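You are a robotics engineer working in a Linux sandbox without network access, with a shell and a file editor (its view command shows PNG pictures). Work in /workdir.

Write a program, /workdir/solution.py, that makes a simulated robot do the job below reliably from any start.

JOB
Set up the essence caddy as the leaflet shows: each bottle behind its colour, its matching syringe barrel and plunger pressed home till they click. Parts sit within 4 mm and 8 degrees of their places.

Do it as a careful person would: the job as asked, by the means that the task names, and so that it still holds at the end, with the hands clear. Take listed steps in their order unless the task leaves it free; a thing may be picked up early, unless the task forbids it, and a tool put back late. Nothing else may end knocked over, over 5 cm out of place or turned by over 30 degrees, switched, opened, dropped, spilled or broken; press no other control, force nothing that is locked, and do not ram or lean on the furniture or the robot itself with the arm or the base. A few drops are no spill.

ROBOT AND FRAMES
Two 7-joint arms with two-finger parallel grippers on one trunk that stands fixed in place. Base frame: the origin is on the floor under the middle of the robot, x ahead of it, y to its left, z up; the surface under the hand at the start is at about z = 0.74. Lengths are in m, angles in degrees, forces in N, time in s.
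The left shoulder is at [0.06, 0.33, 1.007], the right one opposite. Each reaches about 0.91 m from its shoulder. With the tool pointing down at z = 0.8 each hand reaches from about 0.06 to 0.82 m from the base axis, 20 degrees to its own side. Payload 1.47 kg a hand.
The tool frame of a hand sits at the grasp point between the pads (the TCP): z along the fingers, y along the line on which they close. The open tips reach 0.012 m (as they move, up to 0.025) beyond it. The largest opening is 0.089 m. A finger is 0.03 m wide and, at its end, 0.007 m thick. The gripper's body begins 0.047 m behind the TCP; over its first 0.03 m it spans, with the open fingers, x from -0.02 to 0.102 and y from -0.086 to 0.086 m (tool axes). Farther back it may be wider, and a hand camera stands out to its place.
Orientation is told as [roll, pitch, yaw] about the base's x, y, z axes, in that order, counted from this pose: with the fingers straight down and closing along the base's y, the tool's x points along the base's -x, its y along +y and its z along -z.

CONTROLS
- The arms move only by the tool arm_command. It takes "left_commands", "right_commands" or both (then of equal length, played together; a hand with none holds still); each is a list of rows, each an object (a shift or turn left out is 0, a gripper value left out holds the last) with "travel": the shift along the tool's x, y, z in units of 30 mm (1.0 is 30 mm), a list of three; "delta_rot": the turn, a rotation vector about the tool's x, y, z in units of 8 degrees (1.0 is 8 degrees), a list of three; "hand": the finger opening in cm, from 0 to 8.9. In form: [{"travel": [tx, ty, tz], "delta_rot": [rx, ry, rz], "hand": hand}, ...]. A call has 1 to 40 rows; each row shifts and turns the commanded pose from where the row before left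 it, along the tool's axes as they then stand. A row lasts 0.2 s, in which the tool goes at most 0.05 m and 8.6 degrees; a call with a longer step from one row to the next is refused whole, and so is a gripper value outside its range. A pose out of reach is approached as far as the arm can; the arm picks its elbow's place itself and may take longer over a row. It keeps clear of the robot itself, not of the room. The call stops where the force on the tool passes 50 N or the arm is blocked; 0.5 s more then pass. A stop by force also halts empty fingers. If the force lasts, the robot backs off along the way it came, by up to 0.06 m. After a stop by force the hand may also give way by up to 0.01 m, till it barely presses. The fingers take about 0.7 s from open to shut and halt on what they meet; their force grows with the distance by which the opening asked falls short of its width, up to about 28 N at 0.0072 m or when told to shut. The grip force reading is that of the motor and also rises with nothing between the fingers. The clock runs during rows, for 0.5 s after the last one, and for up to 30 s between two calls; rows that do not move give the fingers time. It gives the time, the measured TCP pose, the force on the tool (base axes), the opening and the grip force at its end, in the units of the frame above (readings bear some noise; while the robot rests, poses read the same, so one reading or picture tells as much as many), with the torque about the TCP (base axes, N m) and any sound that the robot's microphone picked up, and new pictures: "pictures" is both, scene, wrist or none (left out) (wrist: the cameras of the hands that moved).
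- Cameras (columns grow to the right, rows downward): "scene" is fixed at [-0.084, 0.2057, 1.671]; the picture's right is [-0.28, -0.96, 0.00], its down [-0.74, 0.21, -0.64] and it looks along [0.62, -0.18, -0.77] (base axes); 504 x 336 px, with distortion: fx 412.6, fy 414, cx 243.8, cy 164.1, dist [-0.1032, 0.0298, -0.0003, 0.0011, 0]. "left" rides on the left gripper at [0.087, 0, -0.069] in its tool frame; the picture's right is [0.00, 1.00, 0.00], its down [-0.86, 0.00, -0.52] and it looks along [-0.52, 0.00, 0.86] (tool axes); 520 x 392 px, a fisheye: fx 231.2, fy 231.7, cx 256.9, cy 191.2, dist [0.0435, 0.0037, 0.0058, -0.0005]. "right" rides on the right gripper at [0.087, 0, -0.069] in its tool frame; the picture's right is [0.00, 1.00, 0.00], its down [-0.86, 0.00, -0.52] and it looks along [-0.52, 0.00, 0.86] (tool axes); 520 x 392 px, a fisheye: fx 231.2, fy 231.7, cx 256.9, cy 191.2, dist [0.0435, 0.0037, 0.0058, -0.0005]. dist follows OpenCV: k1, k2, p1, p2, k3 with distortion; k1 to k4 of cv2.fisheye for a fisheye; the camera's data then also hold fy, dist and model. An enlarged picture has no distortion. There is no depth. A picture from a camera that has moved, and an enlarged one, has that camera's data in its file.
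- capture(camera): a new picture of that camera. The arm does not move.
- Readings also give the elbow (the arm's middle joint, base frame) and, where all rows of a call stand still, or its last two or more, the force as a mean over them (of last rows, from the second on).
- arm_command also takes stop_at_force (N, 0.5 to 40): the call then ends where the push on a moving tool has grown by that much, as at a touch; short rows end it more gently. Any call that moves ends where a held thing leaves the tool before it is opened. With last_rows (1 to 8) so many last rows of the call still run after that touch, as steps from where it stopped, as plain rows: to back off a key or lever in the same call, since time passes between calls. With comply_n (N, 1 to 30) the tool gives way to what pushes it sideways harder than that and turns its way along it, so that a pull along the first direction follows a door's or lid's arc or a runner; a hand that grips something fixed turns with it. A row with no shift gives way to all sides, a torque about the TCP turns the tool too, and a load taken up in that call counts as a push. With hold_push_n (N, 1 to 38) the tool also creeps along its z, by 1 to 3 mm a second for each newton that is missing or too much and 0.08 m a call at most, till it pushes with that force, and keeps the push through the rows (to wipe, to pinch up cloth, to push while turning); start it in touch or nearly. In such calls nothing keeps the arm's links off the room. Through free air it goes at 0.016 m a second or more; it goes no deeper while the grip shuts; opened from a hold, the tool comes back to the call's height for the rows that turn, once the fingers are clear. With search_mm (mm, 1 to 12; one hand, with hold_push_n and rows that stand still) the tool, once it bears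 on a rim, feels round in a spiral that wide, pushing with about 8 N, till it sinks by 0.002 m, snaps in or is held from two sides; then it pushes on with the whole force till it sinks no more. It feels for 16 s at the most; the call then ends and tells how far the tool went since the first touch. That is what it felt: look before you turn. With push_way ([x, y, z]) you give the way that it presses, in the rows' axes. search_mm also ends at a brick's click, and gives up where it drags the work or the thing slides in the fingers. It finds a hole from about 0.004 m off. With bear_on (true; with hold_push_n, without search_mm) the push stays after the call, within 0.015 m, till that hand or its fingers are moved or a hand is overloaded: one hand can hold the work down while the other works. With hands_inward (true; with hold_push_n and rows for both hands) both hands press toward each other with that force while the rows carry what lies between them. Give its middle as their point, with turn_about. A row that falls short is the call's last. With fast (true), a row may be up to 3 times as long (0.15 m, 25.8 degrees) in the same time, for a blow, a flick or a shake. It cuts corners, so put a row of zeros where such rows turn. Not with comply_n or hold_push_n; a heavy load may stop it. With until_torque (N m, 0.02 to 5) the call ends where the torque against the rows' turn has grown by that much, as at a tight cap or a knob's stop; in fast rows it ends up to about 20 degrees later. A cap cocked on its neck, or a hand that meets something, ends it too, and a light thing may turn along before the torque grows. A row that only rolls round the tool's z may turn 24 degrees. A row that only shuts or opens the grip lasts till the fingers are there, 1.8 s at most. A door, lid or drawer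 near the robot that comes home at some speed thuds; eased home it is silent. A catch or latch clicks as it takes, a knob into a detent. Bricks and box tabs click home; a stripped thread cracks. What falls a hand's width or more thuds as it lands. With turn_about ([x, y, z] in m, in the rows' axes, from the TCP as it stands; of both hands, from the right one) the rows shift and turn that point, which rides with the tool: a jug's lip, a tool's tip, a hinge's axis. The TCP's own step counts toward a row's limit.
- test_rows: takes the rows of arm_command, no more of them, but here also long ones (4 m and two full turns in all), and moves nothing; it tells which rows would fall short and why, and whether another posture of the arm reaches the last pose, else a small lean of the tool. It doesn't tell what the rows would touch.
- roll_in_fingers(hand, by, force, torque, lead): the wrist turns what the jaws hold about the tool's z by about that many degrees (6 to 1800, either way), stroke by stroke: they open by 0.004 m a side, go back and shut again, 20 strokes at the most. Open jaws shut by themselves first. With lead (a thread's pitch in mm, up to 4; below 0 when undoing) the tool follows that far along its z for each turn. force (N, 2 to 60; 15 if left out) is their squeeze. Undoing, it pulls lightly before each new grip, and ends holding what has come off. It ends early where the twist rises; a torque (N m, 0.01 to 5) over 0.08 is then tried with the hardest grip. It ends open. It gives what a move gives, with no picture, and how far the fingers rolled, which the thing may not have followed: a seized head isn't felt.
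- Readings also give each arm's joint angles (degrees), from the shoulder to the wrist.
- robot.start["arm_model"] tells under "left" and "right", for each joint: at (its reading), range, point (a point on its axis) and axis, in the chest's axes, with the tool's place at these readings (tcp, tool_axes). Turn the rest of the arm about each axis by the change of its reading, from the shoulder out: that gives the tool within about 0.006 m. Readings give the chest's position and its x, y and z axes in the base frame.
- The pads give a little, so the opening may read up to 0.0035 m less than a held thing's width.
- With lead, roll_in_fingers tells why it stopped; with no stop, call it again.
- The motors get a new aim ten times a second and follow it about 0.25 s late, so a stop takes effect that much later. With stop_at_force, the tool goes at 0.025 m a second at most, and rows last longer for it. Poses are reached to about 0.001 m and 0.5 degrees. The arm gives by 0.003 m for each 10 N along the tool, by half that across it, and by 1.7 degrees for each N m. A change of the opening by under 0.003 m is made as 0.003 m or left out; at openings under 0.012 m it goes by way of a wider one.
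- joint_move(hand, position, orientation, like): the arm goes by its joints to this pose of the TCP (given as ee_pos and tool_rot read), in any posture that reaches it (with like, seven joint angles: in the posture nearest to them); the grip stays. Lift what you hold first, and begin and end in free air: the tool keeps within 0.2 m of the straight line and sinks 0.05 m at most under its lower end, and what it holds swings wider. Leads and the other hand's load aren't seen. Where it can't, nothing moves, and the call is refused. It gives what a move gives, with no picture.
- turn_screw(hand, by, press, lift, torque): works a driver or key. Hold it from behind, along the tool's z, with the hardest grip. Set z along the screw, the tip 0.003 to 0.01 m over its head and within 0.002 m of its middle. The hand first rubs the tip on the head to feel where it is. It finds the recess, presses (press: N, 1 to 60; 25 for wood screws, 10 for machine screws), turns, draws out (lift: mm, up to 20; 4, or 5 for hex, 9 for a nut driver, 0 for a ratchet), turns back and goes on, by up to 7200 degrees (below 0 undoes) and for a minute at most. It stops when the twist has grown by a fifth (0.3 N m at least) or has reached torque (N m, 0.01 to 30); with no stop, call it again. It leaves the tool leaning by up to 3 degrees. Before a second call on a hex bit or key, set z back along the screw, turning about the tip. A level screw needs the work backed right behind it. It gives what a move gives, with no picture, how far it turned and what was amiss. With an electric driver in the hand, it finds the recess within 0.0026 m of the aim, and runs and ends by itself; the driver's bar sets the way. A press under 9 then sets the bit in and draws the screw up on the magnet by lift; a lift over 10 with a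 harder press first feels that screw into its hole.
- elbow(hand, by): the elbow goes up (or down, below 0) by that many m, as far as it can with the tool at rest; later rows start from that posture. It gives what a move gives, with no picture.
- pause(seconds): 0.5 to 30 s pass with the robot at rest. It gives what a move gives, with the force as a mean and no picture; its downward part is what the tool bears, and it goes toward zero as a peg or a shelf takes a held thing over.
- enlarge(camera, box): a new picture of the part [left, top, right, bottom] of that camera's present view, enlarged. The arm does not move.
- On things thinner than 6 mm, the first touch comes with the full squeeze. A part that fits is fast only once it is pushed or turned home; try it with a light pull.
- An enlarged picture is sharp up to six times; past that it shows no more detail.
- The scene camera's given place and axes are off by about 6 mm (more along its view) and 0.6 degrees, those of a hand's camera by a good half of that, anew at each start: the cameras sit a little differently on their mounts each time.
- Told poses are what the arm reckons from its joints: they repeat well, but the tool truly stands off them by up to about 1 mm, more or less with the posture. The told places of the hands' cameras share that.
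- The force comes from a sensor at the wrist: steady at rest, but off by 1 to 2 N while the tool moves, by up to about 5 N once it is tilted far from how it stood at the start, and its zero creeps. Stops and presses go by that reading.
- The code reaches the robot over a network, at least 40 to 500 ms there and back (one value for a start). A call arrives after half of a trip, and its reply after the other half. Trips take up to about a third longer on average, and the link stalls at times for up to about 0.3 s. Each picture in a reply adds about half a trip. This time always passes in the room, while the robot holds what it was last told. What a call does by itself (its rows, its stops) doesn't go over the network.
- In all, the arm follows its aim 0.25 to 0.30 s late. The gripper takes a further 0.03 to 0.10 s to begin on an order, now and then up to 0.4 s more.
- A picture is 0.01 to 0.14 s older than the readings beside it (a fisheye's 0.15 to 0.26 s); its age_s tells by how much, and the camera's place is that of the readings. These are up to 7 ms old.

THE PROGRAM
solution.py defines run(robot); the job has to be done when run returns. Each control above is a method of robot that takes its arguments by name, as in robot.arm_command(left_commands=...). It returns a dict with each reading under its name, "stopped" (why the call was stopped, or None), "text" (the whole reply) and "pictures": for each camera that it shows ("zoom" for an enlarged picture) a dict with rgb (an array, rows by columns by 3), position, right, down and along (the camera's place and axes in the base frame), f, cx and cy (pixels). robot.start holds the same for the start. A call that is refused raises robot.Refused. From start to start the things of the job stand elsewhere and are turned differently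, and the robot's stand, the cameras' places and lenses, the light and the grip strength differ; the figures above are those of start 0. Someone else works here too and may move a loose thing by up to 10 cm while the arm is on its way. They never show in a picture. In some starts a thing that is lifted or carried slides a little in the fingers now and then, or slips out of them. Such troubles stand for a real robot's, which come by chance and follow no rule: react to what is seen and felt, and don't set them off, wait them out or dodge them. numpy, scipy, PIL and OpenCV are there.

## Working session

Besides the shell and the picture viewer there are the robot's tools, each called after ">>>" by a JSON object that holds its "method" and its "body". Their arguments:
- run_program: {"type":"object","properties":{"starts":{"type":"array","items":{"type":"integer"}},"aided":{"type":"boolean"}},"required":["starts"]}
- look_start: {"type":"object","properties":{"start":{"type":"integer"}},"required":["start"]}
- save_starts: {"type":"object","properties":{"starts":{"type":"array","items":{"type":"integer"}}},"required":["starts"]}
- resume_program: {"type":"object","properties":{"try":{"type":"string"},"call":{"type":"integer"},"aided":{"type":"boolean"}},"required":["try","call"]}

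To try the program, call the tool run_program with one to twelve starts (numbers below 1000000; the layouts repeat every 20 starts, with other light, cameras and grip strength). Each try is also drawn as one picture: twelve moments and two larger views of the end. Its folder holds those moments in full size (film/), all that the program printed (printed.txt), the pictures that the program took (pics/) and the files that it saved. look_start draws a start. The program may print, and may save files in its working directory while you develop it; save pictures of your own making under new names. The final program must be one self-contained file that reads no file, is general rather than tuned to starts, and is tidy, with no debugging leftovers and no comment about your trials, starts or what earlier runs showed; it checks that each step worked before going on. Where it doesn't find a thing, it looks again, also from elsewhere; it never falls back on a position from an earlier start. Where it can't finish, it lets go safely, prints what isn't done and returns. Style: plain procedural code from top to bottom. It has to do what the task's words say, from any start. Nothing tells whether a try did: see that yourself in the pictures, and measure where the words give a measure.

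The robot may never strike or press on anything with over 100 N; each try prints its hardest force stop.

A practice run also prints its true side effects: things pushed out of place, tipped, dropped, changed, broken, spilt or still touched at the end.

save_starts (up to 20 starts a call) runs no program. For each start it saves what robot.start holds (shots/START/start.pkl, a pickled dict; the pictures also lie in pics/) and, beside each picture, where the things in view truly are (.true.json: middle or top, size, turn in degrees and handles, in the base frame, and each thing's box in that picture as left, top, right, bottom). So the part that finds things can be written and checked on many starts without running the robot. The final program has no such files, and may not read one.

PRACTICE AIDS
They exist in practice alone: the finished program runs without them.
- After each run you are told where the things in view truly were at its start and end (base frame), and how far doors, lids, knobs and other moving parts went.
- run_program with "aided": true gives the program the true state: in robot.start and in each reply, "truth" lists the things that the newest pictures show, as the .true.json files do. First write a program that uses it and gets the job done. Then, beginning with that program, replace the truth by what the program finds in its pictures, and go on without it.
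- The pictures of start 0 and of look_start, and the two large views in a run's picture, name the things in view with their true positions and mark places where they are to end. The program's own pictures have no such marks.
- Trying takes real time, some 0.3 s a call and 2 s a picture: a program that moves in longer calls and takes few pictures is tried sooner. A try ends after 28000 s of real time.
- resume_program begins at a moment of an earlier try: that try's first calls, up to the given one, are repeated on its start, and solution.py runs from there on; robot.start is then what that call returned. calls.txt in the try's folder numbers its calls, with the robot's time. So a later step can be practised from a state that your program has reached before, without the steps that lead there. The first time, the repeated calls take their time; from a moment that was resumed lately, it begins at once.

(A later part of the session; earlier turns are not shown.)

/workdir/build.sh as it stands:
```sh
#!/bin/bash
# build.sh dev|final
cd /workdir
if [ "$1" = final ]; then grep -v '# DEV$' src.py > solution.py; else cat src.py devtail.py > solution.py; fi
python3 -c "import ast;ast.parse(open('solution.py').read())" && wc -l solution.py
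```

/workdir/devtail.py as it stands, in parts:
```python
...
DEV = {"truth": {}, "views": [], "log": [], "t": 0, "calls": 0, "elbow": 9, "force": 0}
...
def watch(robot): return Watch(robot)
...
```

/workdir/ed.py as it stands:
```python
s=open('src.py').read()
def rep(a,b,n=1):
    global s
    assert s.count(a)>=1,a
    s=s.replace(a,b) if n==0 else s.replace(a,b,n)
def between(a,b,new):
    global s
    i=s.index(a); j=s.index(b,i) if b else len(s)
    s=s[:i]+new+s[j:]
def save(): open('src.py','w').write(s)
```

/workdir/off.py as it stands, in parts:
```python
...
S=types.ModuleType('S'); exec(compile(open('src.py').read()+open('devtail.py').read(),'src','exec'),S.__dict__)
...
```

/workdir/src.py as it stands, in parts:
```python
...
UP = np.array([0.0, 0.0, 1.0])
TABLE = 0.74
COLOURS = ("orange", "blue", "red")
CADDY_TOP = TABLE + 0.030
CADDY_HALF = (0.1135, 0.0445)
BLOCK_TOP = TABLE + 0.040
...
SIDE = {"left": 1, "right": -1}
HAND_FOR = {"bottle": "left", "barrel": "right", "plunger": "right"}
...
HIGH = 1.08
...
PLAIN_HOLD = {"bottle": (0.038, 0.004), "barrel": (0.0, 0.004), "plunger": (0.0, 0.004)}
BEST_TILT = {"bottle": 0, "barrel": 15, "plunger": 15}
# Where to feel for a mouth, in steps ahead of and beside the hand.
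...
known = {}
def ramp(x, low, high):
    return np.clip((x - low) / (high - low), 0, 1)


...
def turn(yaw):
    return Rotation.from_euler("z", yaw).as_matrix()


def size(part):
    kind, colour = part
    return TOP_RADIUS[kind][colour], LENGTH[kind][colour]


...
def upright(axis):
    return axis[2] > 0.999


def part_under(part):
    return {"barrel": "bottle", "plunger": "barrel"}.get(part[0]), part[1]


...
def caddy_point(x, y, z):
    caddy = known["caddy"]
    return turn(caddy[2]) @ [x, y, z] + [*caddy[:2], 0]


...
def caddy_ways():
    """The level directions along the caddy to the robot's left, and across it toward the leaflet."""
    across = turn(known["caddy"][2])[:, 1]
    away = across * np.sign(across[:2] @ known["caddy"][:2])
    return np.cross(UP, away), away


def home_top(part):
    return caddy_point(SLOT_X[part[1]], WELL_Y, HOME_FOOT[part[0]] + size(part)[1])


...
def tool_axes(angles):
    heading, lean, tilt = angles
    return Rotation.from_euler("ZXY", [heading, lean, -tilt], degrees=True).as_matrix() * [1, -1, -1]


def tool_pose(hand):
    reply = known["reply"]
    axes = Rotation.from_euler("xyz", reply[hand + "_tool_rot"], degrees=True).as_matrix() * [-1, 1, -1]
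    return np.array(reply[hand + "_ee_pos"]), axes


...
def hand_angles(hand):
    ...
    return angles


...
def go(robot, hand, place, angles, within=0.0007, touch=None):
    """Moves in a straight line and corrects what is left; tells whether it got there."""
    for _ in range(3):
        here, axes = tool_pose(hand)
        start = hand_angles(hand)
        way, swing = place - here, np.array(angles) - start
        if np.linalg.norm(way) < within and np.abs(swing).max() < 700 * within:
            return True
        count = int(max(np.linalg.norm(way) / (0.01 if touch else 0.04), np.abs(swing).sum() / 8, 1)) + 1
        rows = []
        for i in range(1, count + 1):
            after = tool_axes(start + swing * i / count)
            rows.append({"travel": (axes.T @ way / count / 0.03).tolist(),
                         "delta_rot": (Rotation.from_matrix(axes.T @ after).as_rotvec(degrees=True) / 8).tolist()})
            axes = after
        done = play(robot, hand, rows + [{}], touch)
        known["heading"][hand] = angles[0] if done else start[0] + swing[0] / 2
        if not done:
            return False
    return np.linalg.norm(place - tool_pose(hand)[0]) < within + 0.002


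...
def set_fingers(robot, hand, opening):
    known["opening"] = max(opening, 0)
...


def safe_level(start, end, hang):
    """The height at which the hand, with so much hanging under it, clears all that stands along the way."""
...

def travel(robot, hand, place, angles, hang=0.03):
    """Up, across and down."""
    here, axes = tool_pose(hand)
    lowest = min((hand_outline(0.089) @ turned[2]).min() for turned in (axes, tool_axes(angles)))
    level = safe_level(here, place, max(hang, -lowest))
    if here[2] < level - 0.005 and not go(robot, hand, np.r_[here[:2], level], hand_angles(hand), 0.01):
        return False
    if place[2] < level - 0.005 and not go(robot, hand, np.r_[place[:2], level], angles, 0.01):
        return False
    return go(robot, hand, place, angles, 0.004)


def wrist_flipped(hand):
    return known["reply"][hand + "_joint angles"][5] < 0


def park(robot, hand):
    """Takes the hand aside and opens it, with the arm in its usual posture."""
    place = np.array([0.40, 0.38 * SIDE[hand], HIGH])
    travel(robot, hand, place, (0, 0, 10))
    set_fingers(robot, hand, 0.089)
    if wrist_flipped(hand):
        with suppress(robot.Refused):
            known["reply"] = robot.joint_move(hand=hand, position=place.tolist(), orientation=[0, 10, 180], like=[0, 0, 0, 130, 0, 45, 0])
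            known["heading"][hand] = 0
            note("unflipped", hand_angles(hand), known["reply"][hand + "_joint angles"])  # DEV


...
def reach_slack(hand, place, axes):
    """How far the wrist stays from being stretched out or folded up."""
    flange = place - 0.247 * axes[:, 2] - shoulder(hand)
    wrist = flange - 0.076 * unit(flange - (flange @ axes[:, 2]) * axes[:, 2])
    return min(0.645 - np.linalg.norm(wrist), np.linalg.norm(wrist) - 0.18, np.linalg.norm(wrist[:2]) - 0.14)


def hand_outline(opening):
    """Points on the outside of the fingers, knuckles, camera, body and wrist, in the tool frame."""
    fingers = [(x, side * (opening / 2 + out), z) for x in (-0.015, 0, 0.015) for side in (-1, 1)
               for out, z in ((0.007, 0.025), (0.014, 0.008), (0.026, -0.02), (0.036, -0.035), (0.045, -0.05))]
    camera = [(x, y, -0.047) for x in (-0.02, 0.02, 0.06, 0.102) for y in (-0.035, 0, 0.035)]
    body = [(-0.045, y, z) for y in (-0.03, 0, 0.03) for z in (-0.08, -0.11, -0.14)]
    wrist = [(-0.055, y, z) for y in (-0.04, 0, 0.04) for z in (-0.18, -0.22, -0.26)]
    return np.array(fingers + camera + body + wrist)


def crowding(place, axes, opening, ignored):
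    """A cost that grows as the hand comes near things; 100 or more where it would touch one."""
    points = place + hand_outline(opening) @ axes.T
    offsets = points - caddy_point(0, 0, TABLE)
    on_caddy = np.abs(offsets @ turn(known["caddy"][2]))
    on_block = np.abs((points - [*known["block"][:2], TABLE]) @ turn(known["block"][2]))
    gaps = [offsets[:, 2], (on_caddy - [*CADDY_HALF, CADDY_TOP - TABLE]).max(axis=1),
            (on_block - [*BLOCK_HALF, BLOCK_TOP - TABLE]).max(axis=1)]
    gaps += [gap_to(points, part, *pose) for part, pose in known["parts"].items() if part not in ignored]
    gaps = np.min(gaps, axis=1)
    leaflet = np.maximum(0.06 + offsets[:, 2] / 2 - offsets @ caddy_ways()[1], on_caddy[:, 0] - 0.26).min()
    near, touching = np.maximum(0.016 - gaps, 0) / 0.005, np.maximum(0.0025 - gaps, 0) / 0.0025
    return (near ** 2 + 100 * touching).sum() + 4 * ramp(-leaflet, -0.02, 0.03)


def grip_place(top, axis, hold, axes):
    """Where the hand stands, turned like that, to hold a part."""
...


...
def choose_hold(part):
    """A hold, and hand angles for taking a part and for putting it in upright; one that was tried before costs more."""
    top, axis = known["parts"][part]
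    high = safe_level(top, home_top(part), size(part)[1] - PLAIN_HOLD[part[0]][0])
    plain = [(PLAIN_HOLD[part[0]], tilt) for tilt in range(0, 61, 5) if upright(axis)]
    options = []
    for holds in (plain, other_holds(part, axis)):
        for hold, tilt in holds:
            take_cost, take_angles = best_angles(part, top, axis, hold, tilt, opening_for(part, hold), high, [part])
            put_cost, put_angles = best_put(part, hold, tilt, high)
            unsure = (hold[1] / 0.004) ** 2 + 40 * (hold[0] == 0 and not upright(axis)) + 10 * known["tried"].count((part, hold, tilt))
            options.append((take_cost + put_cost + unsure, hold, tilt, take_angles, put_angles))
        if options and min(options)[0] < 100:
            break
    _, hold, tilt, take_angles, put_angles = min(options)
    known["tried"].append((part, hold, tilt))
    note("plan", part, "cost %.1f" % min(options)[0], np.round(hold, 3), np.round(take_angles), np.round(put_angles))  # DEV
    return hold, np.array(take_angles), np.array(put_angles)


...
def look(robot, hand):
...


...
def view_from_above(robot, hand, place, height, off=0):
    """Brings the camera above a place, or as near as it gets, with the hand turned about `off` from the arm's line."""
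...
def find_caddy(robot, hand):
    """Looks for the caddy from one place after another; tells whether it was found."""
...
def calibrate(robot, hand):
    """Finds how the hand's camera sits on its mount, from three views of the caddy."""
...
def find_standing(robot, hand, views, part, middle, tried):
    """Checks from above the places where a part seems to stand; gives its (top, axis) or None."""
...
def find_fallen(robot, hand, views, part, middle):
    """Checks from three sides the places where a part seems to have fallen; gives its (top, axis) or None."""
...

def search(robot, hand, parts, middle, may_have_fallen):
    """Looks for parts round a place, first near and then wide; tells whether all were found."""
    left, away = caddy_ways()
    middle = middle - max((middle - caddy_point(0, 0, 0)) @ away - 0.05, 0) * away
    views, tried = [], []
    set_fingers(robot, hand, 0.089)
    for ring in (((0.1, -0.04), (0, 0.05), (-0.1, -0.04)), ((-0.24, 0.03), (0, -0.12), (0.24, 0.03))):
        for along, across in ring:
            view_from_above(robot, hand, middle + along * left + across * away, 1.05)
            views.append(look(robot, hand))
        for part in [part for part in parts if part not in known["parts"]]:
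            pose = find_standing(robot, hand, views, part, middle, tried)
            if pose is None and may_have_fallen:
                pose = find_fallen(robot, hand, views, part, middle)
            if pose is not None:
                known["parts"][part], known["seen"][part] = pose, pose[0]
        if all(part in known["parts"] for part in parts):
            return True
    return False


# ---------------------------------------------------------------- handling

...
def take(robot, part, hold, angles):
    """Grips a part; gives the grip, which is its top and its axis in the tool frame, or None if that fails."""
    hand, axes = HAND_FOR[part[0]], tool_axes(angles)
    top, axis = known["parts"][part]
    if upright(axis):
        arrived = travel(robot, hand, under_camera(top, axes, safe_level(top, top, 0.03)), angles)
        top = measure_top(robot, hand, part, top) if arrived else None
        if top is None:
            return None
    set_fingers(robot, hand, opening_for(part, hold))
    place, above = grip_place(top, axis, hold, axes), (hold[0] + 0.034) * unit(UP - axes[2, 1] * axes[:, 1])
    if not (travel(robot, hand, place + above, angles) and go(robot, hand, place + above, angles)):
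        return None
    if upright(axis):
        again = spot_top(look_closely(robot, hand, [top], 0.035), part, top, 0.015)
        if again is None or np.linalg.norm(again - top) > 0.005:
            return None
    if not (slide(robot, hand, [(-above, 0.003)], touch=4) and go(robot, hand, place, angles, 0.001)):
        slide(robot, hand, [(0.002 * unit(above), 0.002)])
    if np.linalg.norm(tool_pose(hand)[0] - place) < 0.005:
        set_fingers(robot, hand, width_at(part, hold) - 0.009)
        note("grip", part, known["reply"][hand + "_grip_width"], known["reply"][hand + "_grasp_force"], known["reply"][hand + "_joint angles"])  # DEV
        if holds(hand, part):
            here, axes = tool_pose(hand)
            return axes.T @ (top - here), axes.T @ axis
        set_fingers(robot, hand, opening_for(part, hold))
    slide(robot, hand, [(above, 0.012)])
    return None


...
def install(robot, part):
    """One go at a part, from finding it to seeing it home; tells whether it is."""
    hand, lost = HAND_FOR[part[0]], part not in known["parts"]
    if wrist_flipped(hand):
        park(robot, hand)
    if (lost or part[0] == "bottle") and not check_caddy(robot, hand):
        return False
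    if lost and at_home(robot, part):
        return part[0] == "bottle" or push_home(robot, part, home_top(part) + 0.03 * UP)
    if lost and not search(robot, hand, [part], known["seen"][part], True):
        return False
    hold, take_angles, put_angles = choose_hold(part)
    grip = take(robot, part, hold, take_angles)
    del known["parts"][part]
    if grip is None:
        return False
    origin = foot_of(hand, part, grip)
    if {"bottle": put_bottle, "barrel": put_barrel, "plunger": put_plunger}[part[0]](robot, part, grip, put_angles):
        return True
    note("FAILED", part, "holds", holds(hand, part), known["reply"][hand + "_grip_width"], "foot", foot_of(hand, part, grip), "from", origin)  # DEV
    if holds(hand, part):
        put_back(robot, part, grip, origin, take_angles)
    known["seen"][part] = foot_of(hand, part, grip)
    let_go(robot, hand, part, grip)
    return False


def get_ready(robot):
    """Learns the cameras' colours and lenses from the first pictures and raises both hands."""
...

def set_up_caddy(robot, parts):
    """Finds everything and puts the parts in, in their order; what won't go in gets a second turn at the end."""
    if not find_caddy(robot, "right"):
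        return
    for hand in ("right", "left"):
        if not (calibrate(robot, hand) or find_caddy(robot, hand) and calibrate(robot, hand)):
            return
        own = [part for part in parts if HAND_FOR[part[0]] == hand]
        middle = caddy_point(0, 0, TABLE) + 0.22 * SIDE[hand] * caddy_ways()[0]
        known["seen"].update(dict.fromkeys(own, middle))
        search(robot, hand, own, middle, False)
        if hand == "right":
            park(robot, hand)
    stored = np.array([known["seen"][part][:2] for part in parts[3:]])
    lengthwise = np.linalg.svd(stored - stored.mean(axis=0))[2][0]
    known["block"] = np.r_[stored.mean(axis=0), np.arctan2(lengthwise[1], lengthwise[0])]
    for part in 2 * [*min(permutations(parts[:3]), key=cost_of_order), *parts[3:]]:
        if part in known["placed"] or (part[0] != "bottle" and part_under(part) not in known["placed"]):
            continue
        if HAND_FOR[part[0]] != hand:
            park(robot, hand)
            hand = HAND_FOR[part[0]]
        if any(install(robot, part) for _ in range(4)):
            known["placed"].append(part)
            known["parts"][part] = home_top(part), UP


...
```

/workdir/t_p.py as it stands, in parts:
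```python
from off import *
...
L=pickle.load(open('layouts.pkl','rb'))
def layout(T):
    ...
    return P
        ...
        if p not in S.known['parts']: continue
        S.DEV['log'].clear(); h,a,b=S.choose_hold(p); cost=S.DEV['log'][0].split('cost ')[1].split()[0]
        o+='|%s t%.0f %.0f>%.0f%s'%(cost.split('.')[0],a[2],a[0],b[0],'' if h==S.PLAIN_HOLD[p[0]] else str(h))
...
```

View /workdir/runs/025_start66/film.png

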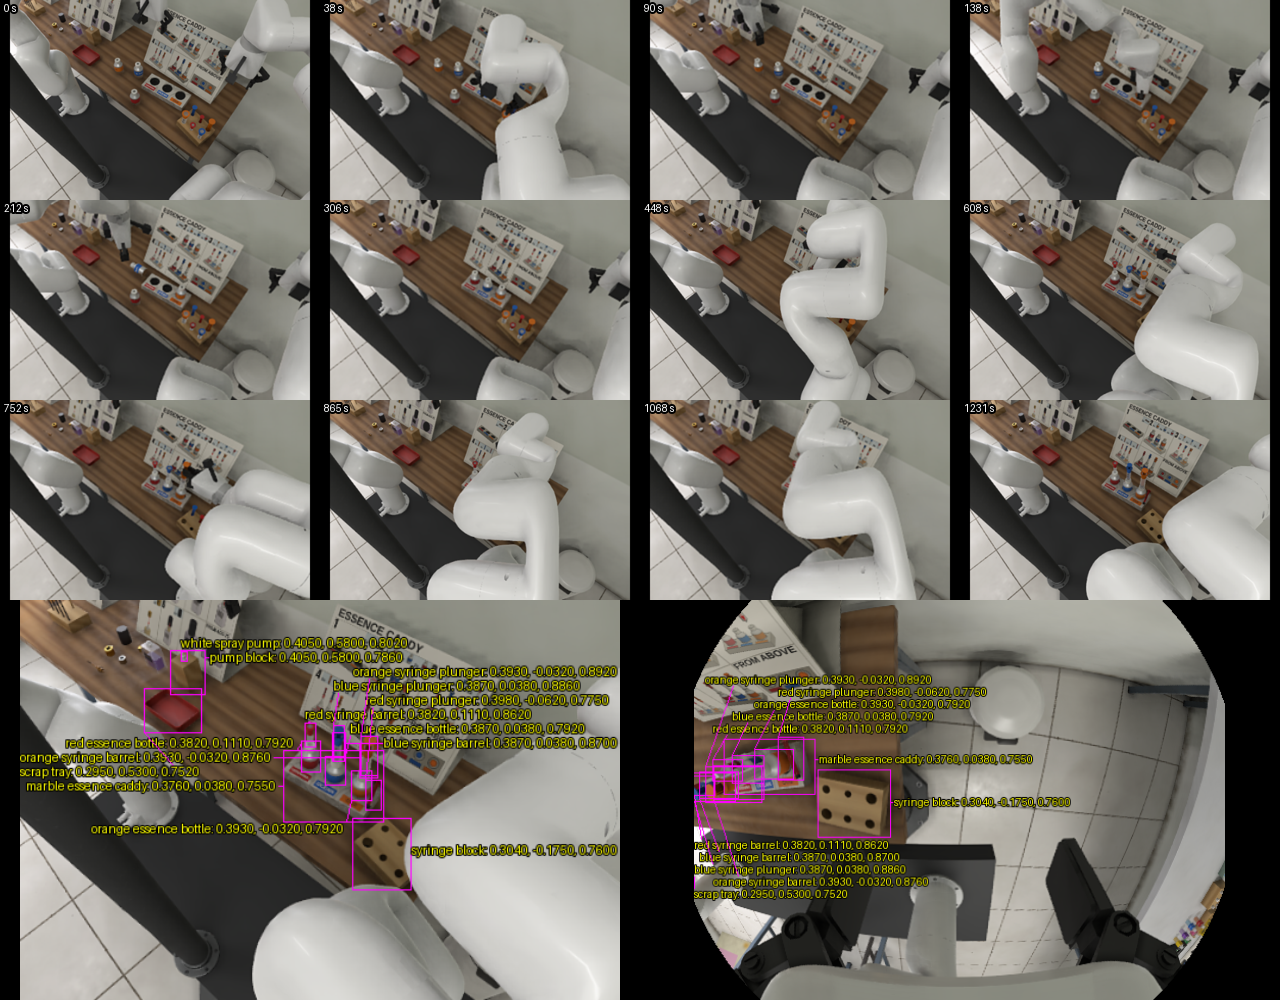

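```bash
cd /workdir && grep -E "trial|set down" runs/025_start62/log.txt | awk -F'#' '{split($2,a," "); if (a[1]>226 && a[1]<300 || a[1]>479 && a[1]<520 || a[1]>716 && a[1]<786) print}' | cut -c1-150 | head -30; cat > e.py <<'EOF'
exec(open('ed.py').read())
rep('''    """Moves in a straight line and corrects what is left; tells whether it got there."""
    for _ in range(3):
''', '''    """Moves in a straight line, feeling its way if the hand lies oddly, and corrects what is left; tells whether it got there."""
    if any(abs(lean) > 5 or not -5 < tilt < 65 for _, lean, tilt in (hand_angles(hand), angles)):
        touch = touch or 15
    for _ in range(3):
''')
between('def travel(', 'def wrist_flipped', '''def travel(robot, hand, place, angles, hang=0.03):
    """Up, across and, feeling its way, down."""
    here, axes = tool_pose(hand)
    lowest = min((hand_outline(0.089) @ turned[2]).min() for turned in (axes, tool_axes(angles)))
    level = safe_level(here, place, max(hang, -lowest))
    if here[2] < level - 0.005 and not go(robot, hand, np.r_[here[:2], level], hand_angles(hand), 0.01):
        return False
    if place[2] < level - 0.005:
        return go(robot, hand, np.r_[place[:2], level], angles, 0.01) and go(robot, hand, place, angles, 0.004, touch=8)
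    return go(robot, hand, place, angles, 0.004)


''')
rep('np.array([0.40, 0.38 * SIDE[hand], HIGH])', 'np.array([0.34, 0.52 * SIDE[hand], HIGH])')
rep('''    """How far the wrist stays from being stretched out or folded up."""''', '''    """How far the wrist stays from being stretched out or folded up, and the hand from where the other one parks."""''')
rep('''np.linalg.norm(wrist[:2]) - 0.14)''', '''np.linalg.norm(wrist[:2]) - 0.14, 0.3 + SIDE[hand] * place[1])''')
rep('''for x in (-0.02, 0.02, 0.06, 0.102) for y in (-0.035, 0, 0.035)]''', '''for x in np.linspace(-0.02, 0.102, 7) for y in (-0.035, -0.018, 0, 0.018, 0.035)]''')
rep('''    leaflet = np.maximum(0.06 + offsets[:, 2] / 2 - offsets @ caddy_ways()[1], on_caddy[:, 0] - 0.26).min()
''', '''    leaflet = np.maximum(0.075 + 0.7 * offsets[:, 2] - offsets @ caddy_ways()[1], on_caddy[:, 0] - 0.26).min()
''')
rep('''4 * ramp(-leaflet, -0.02, 0.03)''', '''4 * ramp(-leaflet, -0.055, -0.005) + 40 * ramp(-leaflet, 0, 0.05)''')
rep('''    if upright(axis):
        again''', '''    if upright(axis) and top[2] - size(part)[1] < TABLE + 0.01:
        again''')
rep('''    """A hold, and hand angles for taking a part and for putting it in upright; one that was tried before costs more."""''',
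    '''    """The cheapest (cost, hold, hand angles for taking a part, and for putting it in); what was tried before costs more."""''')
rep('''    _, hold, tilt, take_angles''', '''    cost, hold, tilt, take_angles''')
rep('''    return hold, np.array(take_angles), np.array(put_angles)''', '''    return cost, hold, np.array(take_angles), np.array(put_angles)''')
between('def search(', '# ---------------------------------------------------------------- handling', '''def search(robot, hand, middle, lost=None):
    """Looks anew round a place for a hand's parts that are still to go in, first near and then wide; the lost one may have fallen."""
    parts = [part for part in PARTS if HAND_FOR[part[0]] == hand and part not in known["placed"]]
    before = {part: known["parts"].pop(part) for part in parts if part in known["parts"]}
    left, away = caddy_ways()
    middle = middle - max((middle - caddy_point(0, 0, 0)) @ away - 0.05, 0) * away
    views, tried = [], []
    set_fingers(robot, hand, 0.089)
    for ring in (((0.1, -0.04), (0, 0.05), (-0.1, -0.04)), ((-0.24, 0.03), (0, -0.12), (0.24, 0.03))):
        for along, across in ring:
            view_from_above(robot, hand, middle + along * left + across * away, 1.05)
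            views.append(look(robot, hand))
        for part in sorted(set(parts) - set(known["parts"]), key=lambda part: (part == lost, part)):
            pose = find_standing(robot, hand, views, part, middle, tried) or before.get(part)
            if pose is None and part == lost:
                pose = find_fallen(robot, hand, views, part, middle)
            if pose is not None:
                known["parts"][part], known["seen"][part] = pose, pose[0]
        if all(part in known["parts"] for part in ([lost] if lost else parts)):
            return


''')
rep('''    if lost and not search(robot, hand, [part], known["seen"][part], True):
        return False
    hold, take_angles, put_angles = choose_hold(part)
    grip = take(robot, part, hold, take_angles)
''', '''    if lost:
        search(robot, hand, known["seen"][part], part)
    if part not in known["parts"]:
        return False
    cost, hold, take_angles, put_angles = choose_hold(part)
    grip = take(robot, part, hold, take_angles) if cost < 300 else None
''')
rep('''BEST_TILT = ''', '''PARTS = [(kind, colour) for kind in HAND_FOR for colour in COLOURS]
BEST_TILT = ''')
between('def set_up_caddy(', '', '''def set_up_caddy(robot):
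    """Finds everything and puts the parts in, in their order; what won't go in gets a second turn at the end."""
    if not find_caddy(robot, "right"):
        return
    for hand in ("right", "left"):
        if not (calibrate(robot, hand) or find_caddy(robot, hand) and calibrate(robot, hand)):
            return
        middle = caddy_point(0, 0, TABLE) + 0.22 * SIDE[hand] * caddy_ways()[0]
        known["seen"].update({part: middle for part in PARTS if HAND_FOR[part[0]] == hand})
        search(robot, hand, middle)
        if hand == "right":
            park(robot, hand)
    stored = np.array([known["seen"][part][:2] for part in PARTS[3:]])
    lengthwise = np.linalg.svd(stored - stored.mean(axis=0))[2][0]
    known["block"] = np.r_[stored.mean(axis=0), np.arctan2(lengthwise[1], lengthwise[0])]
    for part in 2 * [*min(permutations(PARTS[:3]), key=cost_of_order), *PARTS[3:]]:
        if part in known["placed"] or (part[0] != "bottle" and part_under(part) not in known["placed"]):
            continue
        if HAND_FOR[part[0]] != hand:
            park(robot, hand)
            hand = HAND_FOR[part[0]]
        if any(install(robot, part) for _ in range(4)):
            known["placed"].append(part)
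            known["parts"][part] = home_top(part), UP


def run(robot):
    robot = watch(robot)  # DEV
    get_ready(robot)
    set_up_caddy(robot)
    for hand in SIDE:
        park(robot, hand)
    missing = [f"{colour} {kind}" for kind, colour in PARTS if (kind, colour) not in known["placed"]]
    print("Not done: " + ", ".join(missing) if missing else "The caddy is set up.")
''')
rep('''PARTS = [(kind, colour) for kind in HAND_FOR for colour in COLOURS]
BEST_TILT''', 'BEST_TILT')
rep('''COLOURS = ("orange", "blue", "red")
''', '''COLOURS = ("orange", "blue", "red")
PARTS = [(kind, colour) for kind in ("bottle", "barrel", "plunger") for colour in COLOURS]
''')
rep('''    if part[0] != "bottle"''', '''    if part[0] != "bottle"''') if False else None
save()
EOF
python3 e.py && ./build.sh dev && sed -i 's/h,a,b=S.choose_hold/_,h,a,b=S.choose_hold/' t_p.py && timeout 500 python3 t_p.py
```

```text
429.6 #234   trial (0, 0, 0) held ('barrel', 'orange') ERR [ 2.5  3.9 -1.4] true tilt 1 seen 1 [98.7, -37.8, -66.2, 164.3, 11.3, -7.2, -56.5]
437.2 #238   set down 0.8341 [-1.5, 0.5, 3.8]
449.7 #247   trial (-1, 0, 0) 
455.4 #251   set down 0.8336 [-1.7, 0.8, 4.1]
468.2 #260   trial (1, 0, 0) 
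474.6 #264   set down 0.8287 [-1.8, 0.2, 4.2]
485.9 #272   trial (-2, 0, 0) 
489.7 #274   set down 0.8250 [-0.7, 1.1, 1.1]
500.8 #282   trial (2, 0, 0) 
504.8 #284   set down 0.8240 [-0.7, 0.7, 0.8]
516.5 #292   trial (0, -1, 0) 
519.7 #294   set down 0.8273 [-0.9, 0.7, 1.5]
838.9 #486   trial (0, 0, 0) held ('barrel', 'orange') ERR [7.3 1.2 5.7] true tilt 2 seen 0 [32.7, 5.2, 39.7, 152.3, -103.4, 76.6, 155.4]
845.7 #490   set down 0.8416 [0.1, 3.5, 3.6]
855.6 #497   trial (-1, 0, 0) 
861.4 #501   set down 0.8411 [0.1, 3.4, 3.3]
871.5 #508   trial (1, 0, 0) 
877.3 #512   set down 0.8405 [-0.1, 2.9, 3.3]
1230.3 #724   trial (0, 0, 0) held ('barrel', 'orange') ERR [2.1 4.  6.6] true tilt 1 seen 1 [81.1, 14.3, -3.4, 150.8, -101.3, 86.0, 165.5]
1237.0 #728   set down 0.8426 [0.3, 3.9, 3.3]
1253.6 #740   trial (-1, 0, 0) 
1259.7 #744   set down 0.8313 [0.1, 3.8, 3.3]
1269.7 #751   trial (1, 0, 0) 
1275.5 #755   set down 0.8312 [-0.3, 3.4, 1.0]
1285.7 #762   trial (-2, 0, 0) 
1291.9 #766   set down 0.8311 [-0.8, 3.2, 3.3]
1304.4 #775   trial (2, 0, 0) 
1311.9 #780   set down 0.8281 [-0.5, 4.7, 5.3]
1201 solution.py
0 |20 t25 -10>-40|7 t5 -20>10|5 t-0 -10>0|4 t20 120>30|4 t15 -10>30|1 t20 10>30|3 t20 20>30|1 t15 40>30|2 t20 20>30 5s
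1 |9 t-0 60>-60|6 t-0 -50>-50|9 t-0 -80>-50|3 t20 110>30|6 t10 -30>50|1 t15 -20>50|1 t15 60>30|1 t15 30>50|1 t15 -10>50 6s
2 |7 t-0 -50>-50|8 t-0 -80>-50|6 t-0 70>-50|3 t10 -30>40|6 t10 -40>50|1 t10 -20>60|1 t15 70>40|1 t10 60>50|1 t15 0>60 6s
3 |5 t-0 10>-30|5 t0 0>-80|8 t-0 50>30|4 t20 140>50|6 t15 -30>50|1 t15 0>50|5 t20 -30>50|2 t15 0>50|3 t15 50>50 7s
4 |5 t-0 -70>-30|4 t-0 -10>-70|5 t-0 -20>-70|4 t20 -20>50|5 t15 -10>40|3 t15 -20>40|6 t20 -10>50|5 t15 60>40|14 t20 -20>40 7s
5 |4 t-0 -10>-60|5 t-0 -20>-60|6 t5 0>-70|4 t15 0>40|4 t15 0>40|1 t15 20>50|1 t20 40>40|3 t10 30>40|1 t15 20>50 6s
6 |7 t-0 60>-50|6 t-0 -50>-50|6 t-0 10>-50|3 t20 120>40|9 t15 160>50|4 t10 130>50|2 t15 100>40|1 t20 80>50|2 t10 80>50 6s
7 |5 t-0 -60>-50|44 t15 10>-50|5 t-0 -80>-50|6 t20 100>40|7 t15 -60>60|4 t15 -70>50|1 t15 -20>40|2 t15 -40>50|1 t15 -20>50 6s
8 |5 t-0 -50>-50|6 t-0 -50>-50|4 t-0 20>-50|4 t10 -40>30|4 t15 -10>60|1 t15 10>50|1 t20 30>30|1 t20 50>50|1 t15 20>40 5s
9 |5 t-0 -50>-50|5 t-0 30>-50|5 t-0 40>-50|3 t10 -30>40|5 t15 -30>50|1 t15 0>50|1 t20 40>40|2 t15 0>50|1 t15 20>50 4s
10 |5 t-0 10>-60|7 t-0 50>-80|18 t20 120>-80|3 t20 140>50|9 t10 170>60|4 t10 140>60|3 t15 100>50|1 t20 80>60|2 t15 -20>60 4s
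11 |11 t10 120>-40|5 t-0 -60>-60|5 t0 0>-60|3 t15 -10>40|4 t10 20>50|1 t15 0>50|1 t15 -20>40|1 t15 20>50|1 t15 30>50 5s
12 |5 t-0 -60>-60|5 t-0 -10>-60|5 t0 0>-60|4 t20 -20>30|4 t15 -10>40|1 t15 10>40|1 t20 30>30|1 t15 40>40|1 t15 20>40 6s
13 |17 t20 -30>-30|8 t10 0>20|30 t45 -10>10|2 t20 60>30|5 t15 10>30|4 t25 -50>30|1 t15 20>30|1 t20 30>30|3 t30 20>30 6s
14 |48 t-0 110>-40|13 t10 20>-30|13 t10 -140>-50|4 t20 0>50|6 t15 -20>70|1 t10 10>60|1 t20 50>50|1 t15 70>60|1 t15 40>60 6s
15 |6 t-0 50>-60|6 t5 0>-60|17 t15 -120>-80|4 t15 10>50|4 t15 20>60|1 t15 30>60|2 t20 60>50|1 t15 10>60|1 t15 0>60 7s
16 |7 t-0 -50>-60|15 t15 -120>-80|6 t-0 70>-60|4 t20 -10>50|5 t15 -30>60|1 t10 0>60|2 t15 70>50|1 t15 60>60|2 t15 0>60 5s
17 |6 t-0 20>-60|7 t-0 -60>-60|9 t-0 40>-60|4 t10 -30>40|7 t10 -40>50|2 t10 -10>50|1 t15 70>40|2 t15 100>50|1 t15 0>50 5s
18 |5 t-0 -40>-50|17 t10 40>-60|11 t10 -60>-60|3 t10 -30>30|4 t20 0>50|3 t25 10>50|1 t20 40>30|2 t20 50>50|3 t25 10>40 7s
19 |24 t15 10>-30|6 t-0 -60>-50|13 t10 -50>-70|4 t20 -10>40|5 t10 -10>50|1 t10 10>50|1 t15 30>40|2 t15 50>50|2 t15 0>50 5s
```

```bash
cd /workdir && sed -i 's/40 \* ramp(-leaflet, 0, 0.05)/60 * ramp(-leaflet, 0, 0.12)/' src.py && ./build.sh dev && cat > t_l.py <<'EOF'
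from t_p import *
for s,T in L.items():
    l=T.get('essence caddy leaflet')
    if not l: continue
    P=layout(T); o=''
    R=S.turn(np.radians(l[2])); 
    if R[:2,1]@l[0][:2]<0: R=R@S.turn(np.pi)
    u,v=np.meshgrid(np.linspace(-.21,.21,43),np.linspace(-1,1,40)); Q=l[0]+np.c_[u.ravel(),0.0965*v.ravel(),0.1325*v.ravel()]@R.T
    for p in [*min(itertools.permutations(P[:3]),key=S.cost_of_order),*P[3:]]:
        if p not in S.known['parts']: continue
        c,h,a,b=S.choose_hold(p); d=[]
        for top,ang in ((S.known['parts'][p][0],a),(S.home_top(p),b)):
            ax=S.tool_axes(ang); pts=S.grip_place(top,S.UP,h,ax)+S.hand_outline(.06)@ax.T
            d.append(np.linalg.norm(pts[:,None]-Q,axis=-1).min()*1000)
        if p[0]=='bottle' or min(d)<50: o+='|%.0f t%.0f %.0f>%.0f gap %.0f %.0f'%(c,a[2],a[0],b[0],*d)
        S.known['placed'].append(p); S.known['parts'][p]=(S.home_top(p),S.UP)
    print(s,o)
EOF
timeout 500 python3 t_l.py
```

```text
1201 solution.py
0 |20 t25 -10>-40 gap 67 83|7 t5 -20>10 gap 56 57|6 t-0 -10>0 gap 111 43
1 |10 t-0 60>-60 gap 183 38|6 t-0 -50>-50 gap 43 40|9 t-0 -80>-50 gap 170 43
2 |8 t-0 -50>-50 gap 51 62|8 t-0 -80>-50 gap 120 68|7 t-0 70>-50 gap 92 56
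3 |6 t-0 10>-30 gap 74 100|6 t0 0>-80 gap 69 86|9 t-0 50>30 gap 144 45
4 |6 t-0 -70>-30 gap 152 89|5 t-0 -10>-70 gap 64 81|5 t-0 -20>-70 gap 105 60
5 |5 t-0 -10>-60 gap 37 50|5 t-0 -20>-60 gap 96 40|6 t5 0>-70 gap 114 60
6 |7 t-0 60>-50 gap 106 43|6 t-0 -50>-50 gap 54 48|6 t-0 10>-50 gap 147 53
7 |6 t-0 -60>-50 gap 121 39|33 t15 10>-50 gap 17 47|6 t-0 -80>-50 gap 117 53
8 |5 t-0 -50>-50 gap 84 57|6 t-0 -50>-50 gap 86 66|5 t-0 20>-50 gap 137 48
9 |5 t-0 -50>-50 gap 88 84|6 t-0 30>-50 gap 135 87|5 t-0 40>-50 gap 108 80
10 |6 t-0 10>-60 gap 67 112|7 t-0 50>-80 gap 95 87|19 t20 120>-80 gap 156 65
11 |11 t10 120>-40 gap 177 58|6 t-0 -60>-60 gap 38 48|5 t0 0>-60 gap 55 41
13 |17 t20 -30>-30 gap 46 86|9 t10 0>20 gap 102 68|31 t45 -10>10 gap 103 83
14 |34 t-0 110>-40 gap 69 44|12 t5 -30>-30 gap 64 66|14 t10 -140>-50 gap 165 88
15 |7 t-0 50>-60 gap 61 67|6 t5 0>-60 gap 98 66|17 t15 -120>-80 gap 148 70
16 |8 t-0 -50>-60 gap 52 85|15 t15 -120>-80 gap 127 81|7 t-0 70>-60 gap 127 90
17 |7 t-0 20>-60 gap 51 61|8 t-0 -60>-60 gap 34 59|10 t-0 40>-60 gap 137 57
19 |21 t-0 -50>-50 gap 36 88|6 t-0 -60>-50 gap 119 92|13 t10 -50>-70 gap 59 85
```

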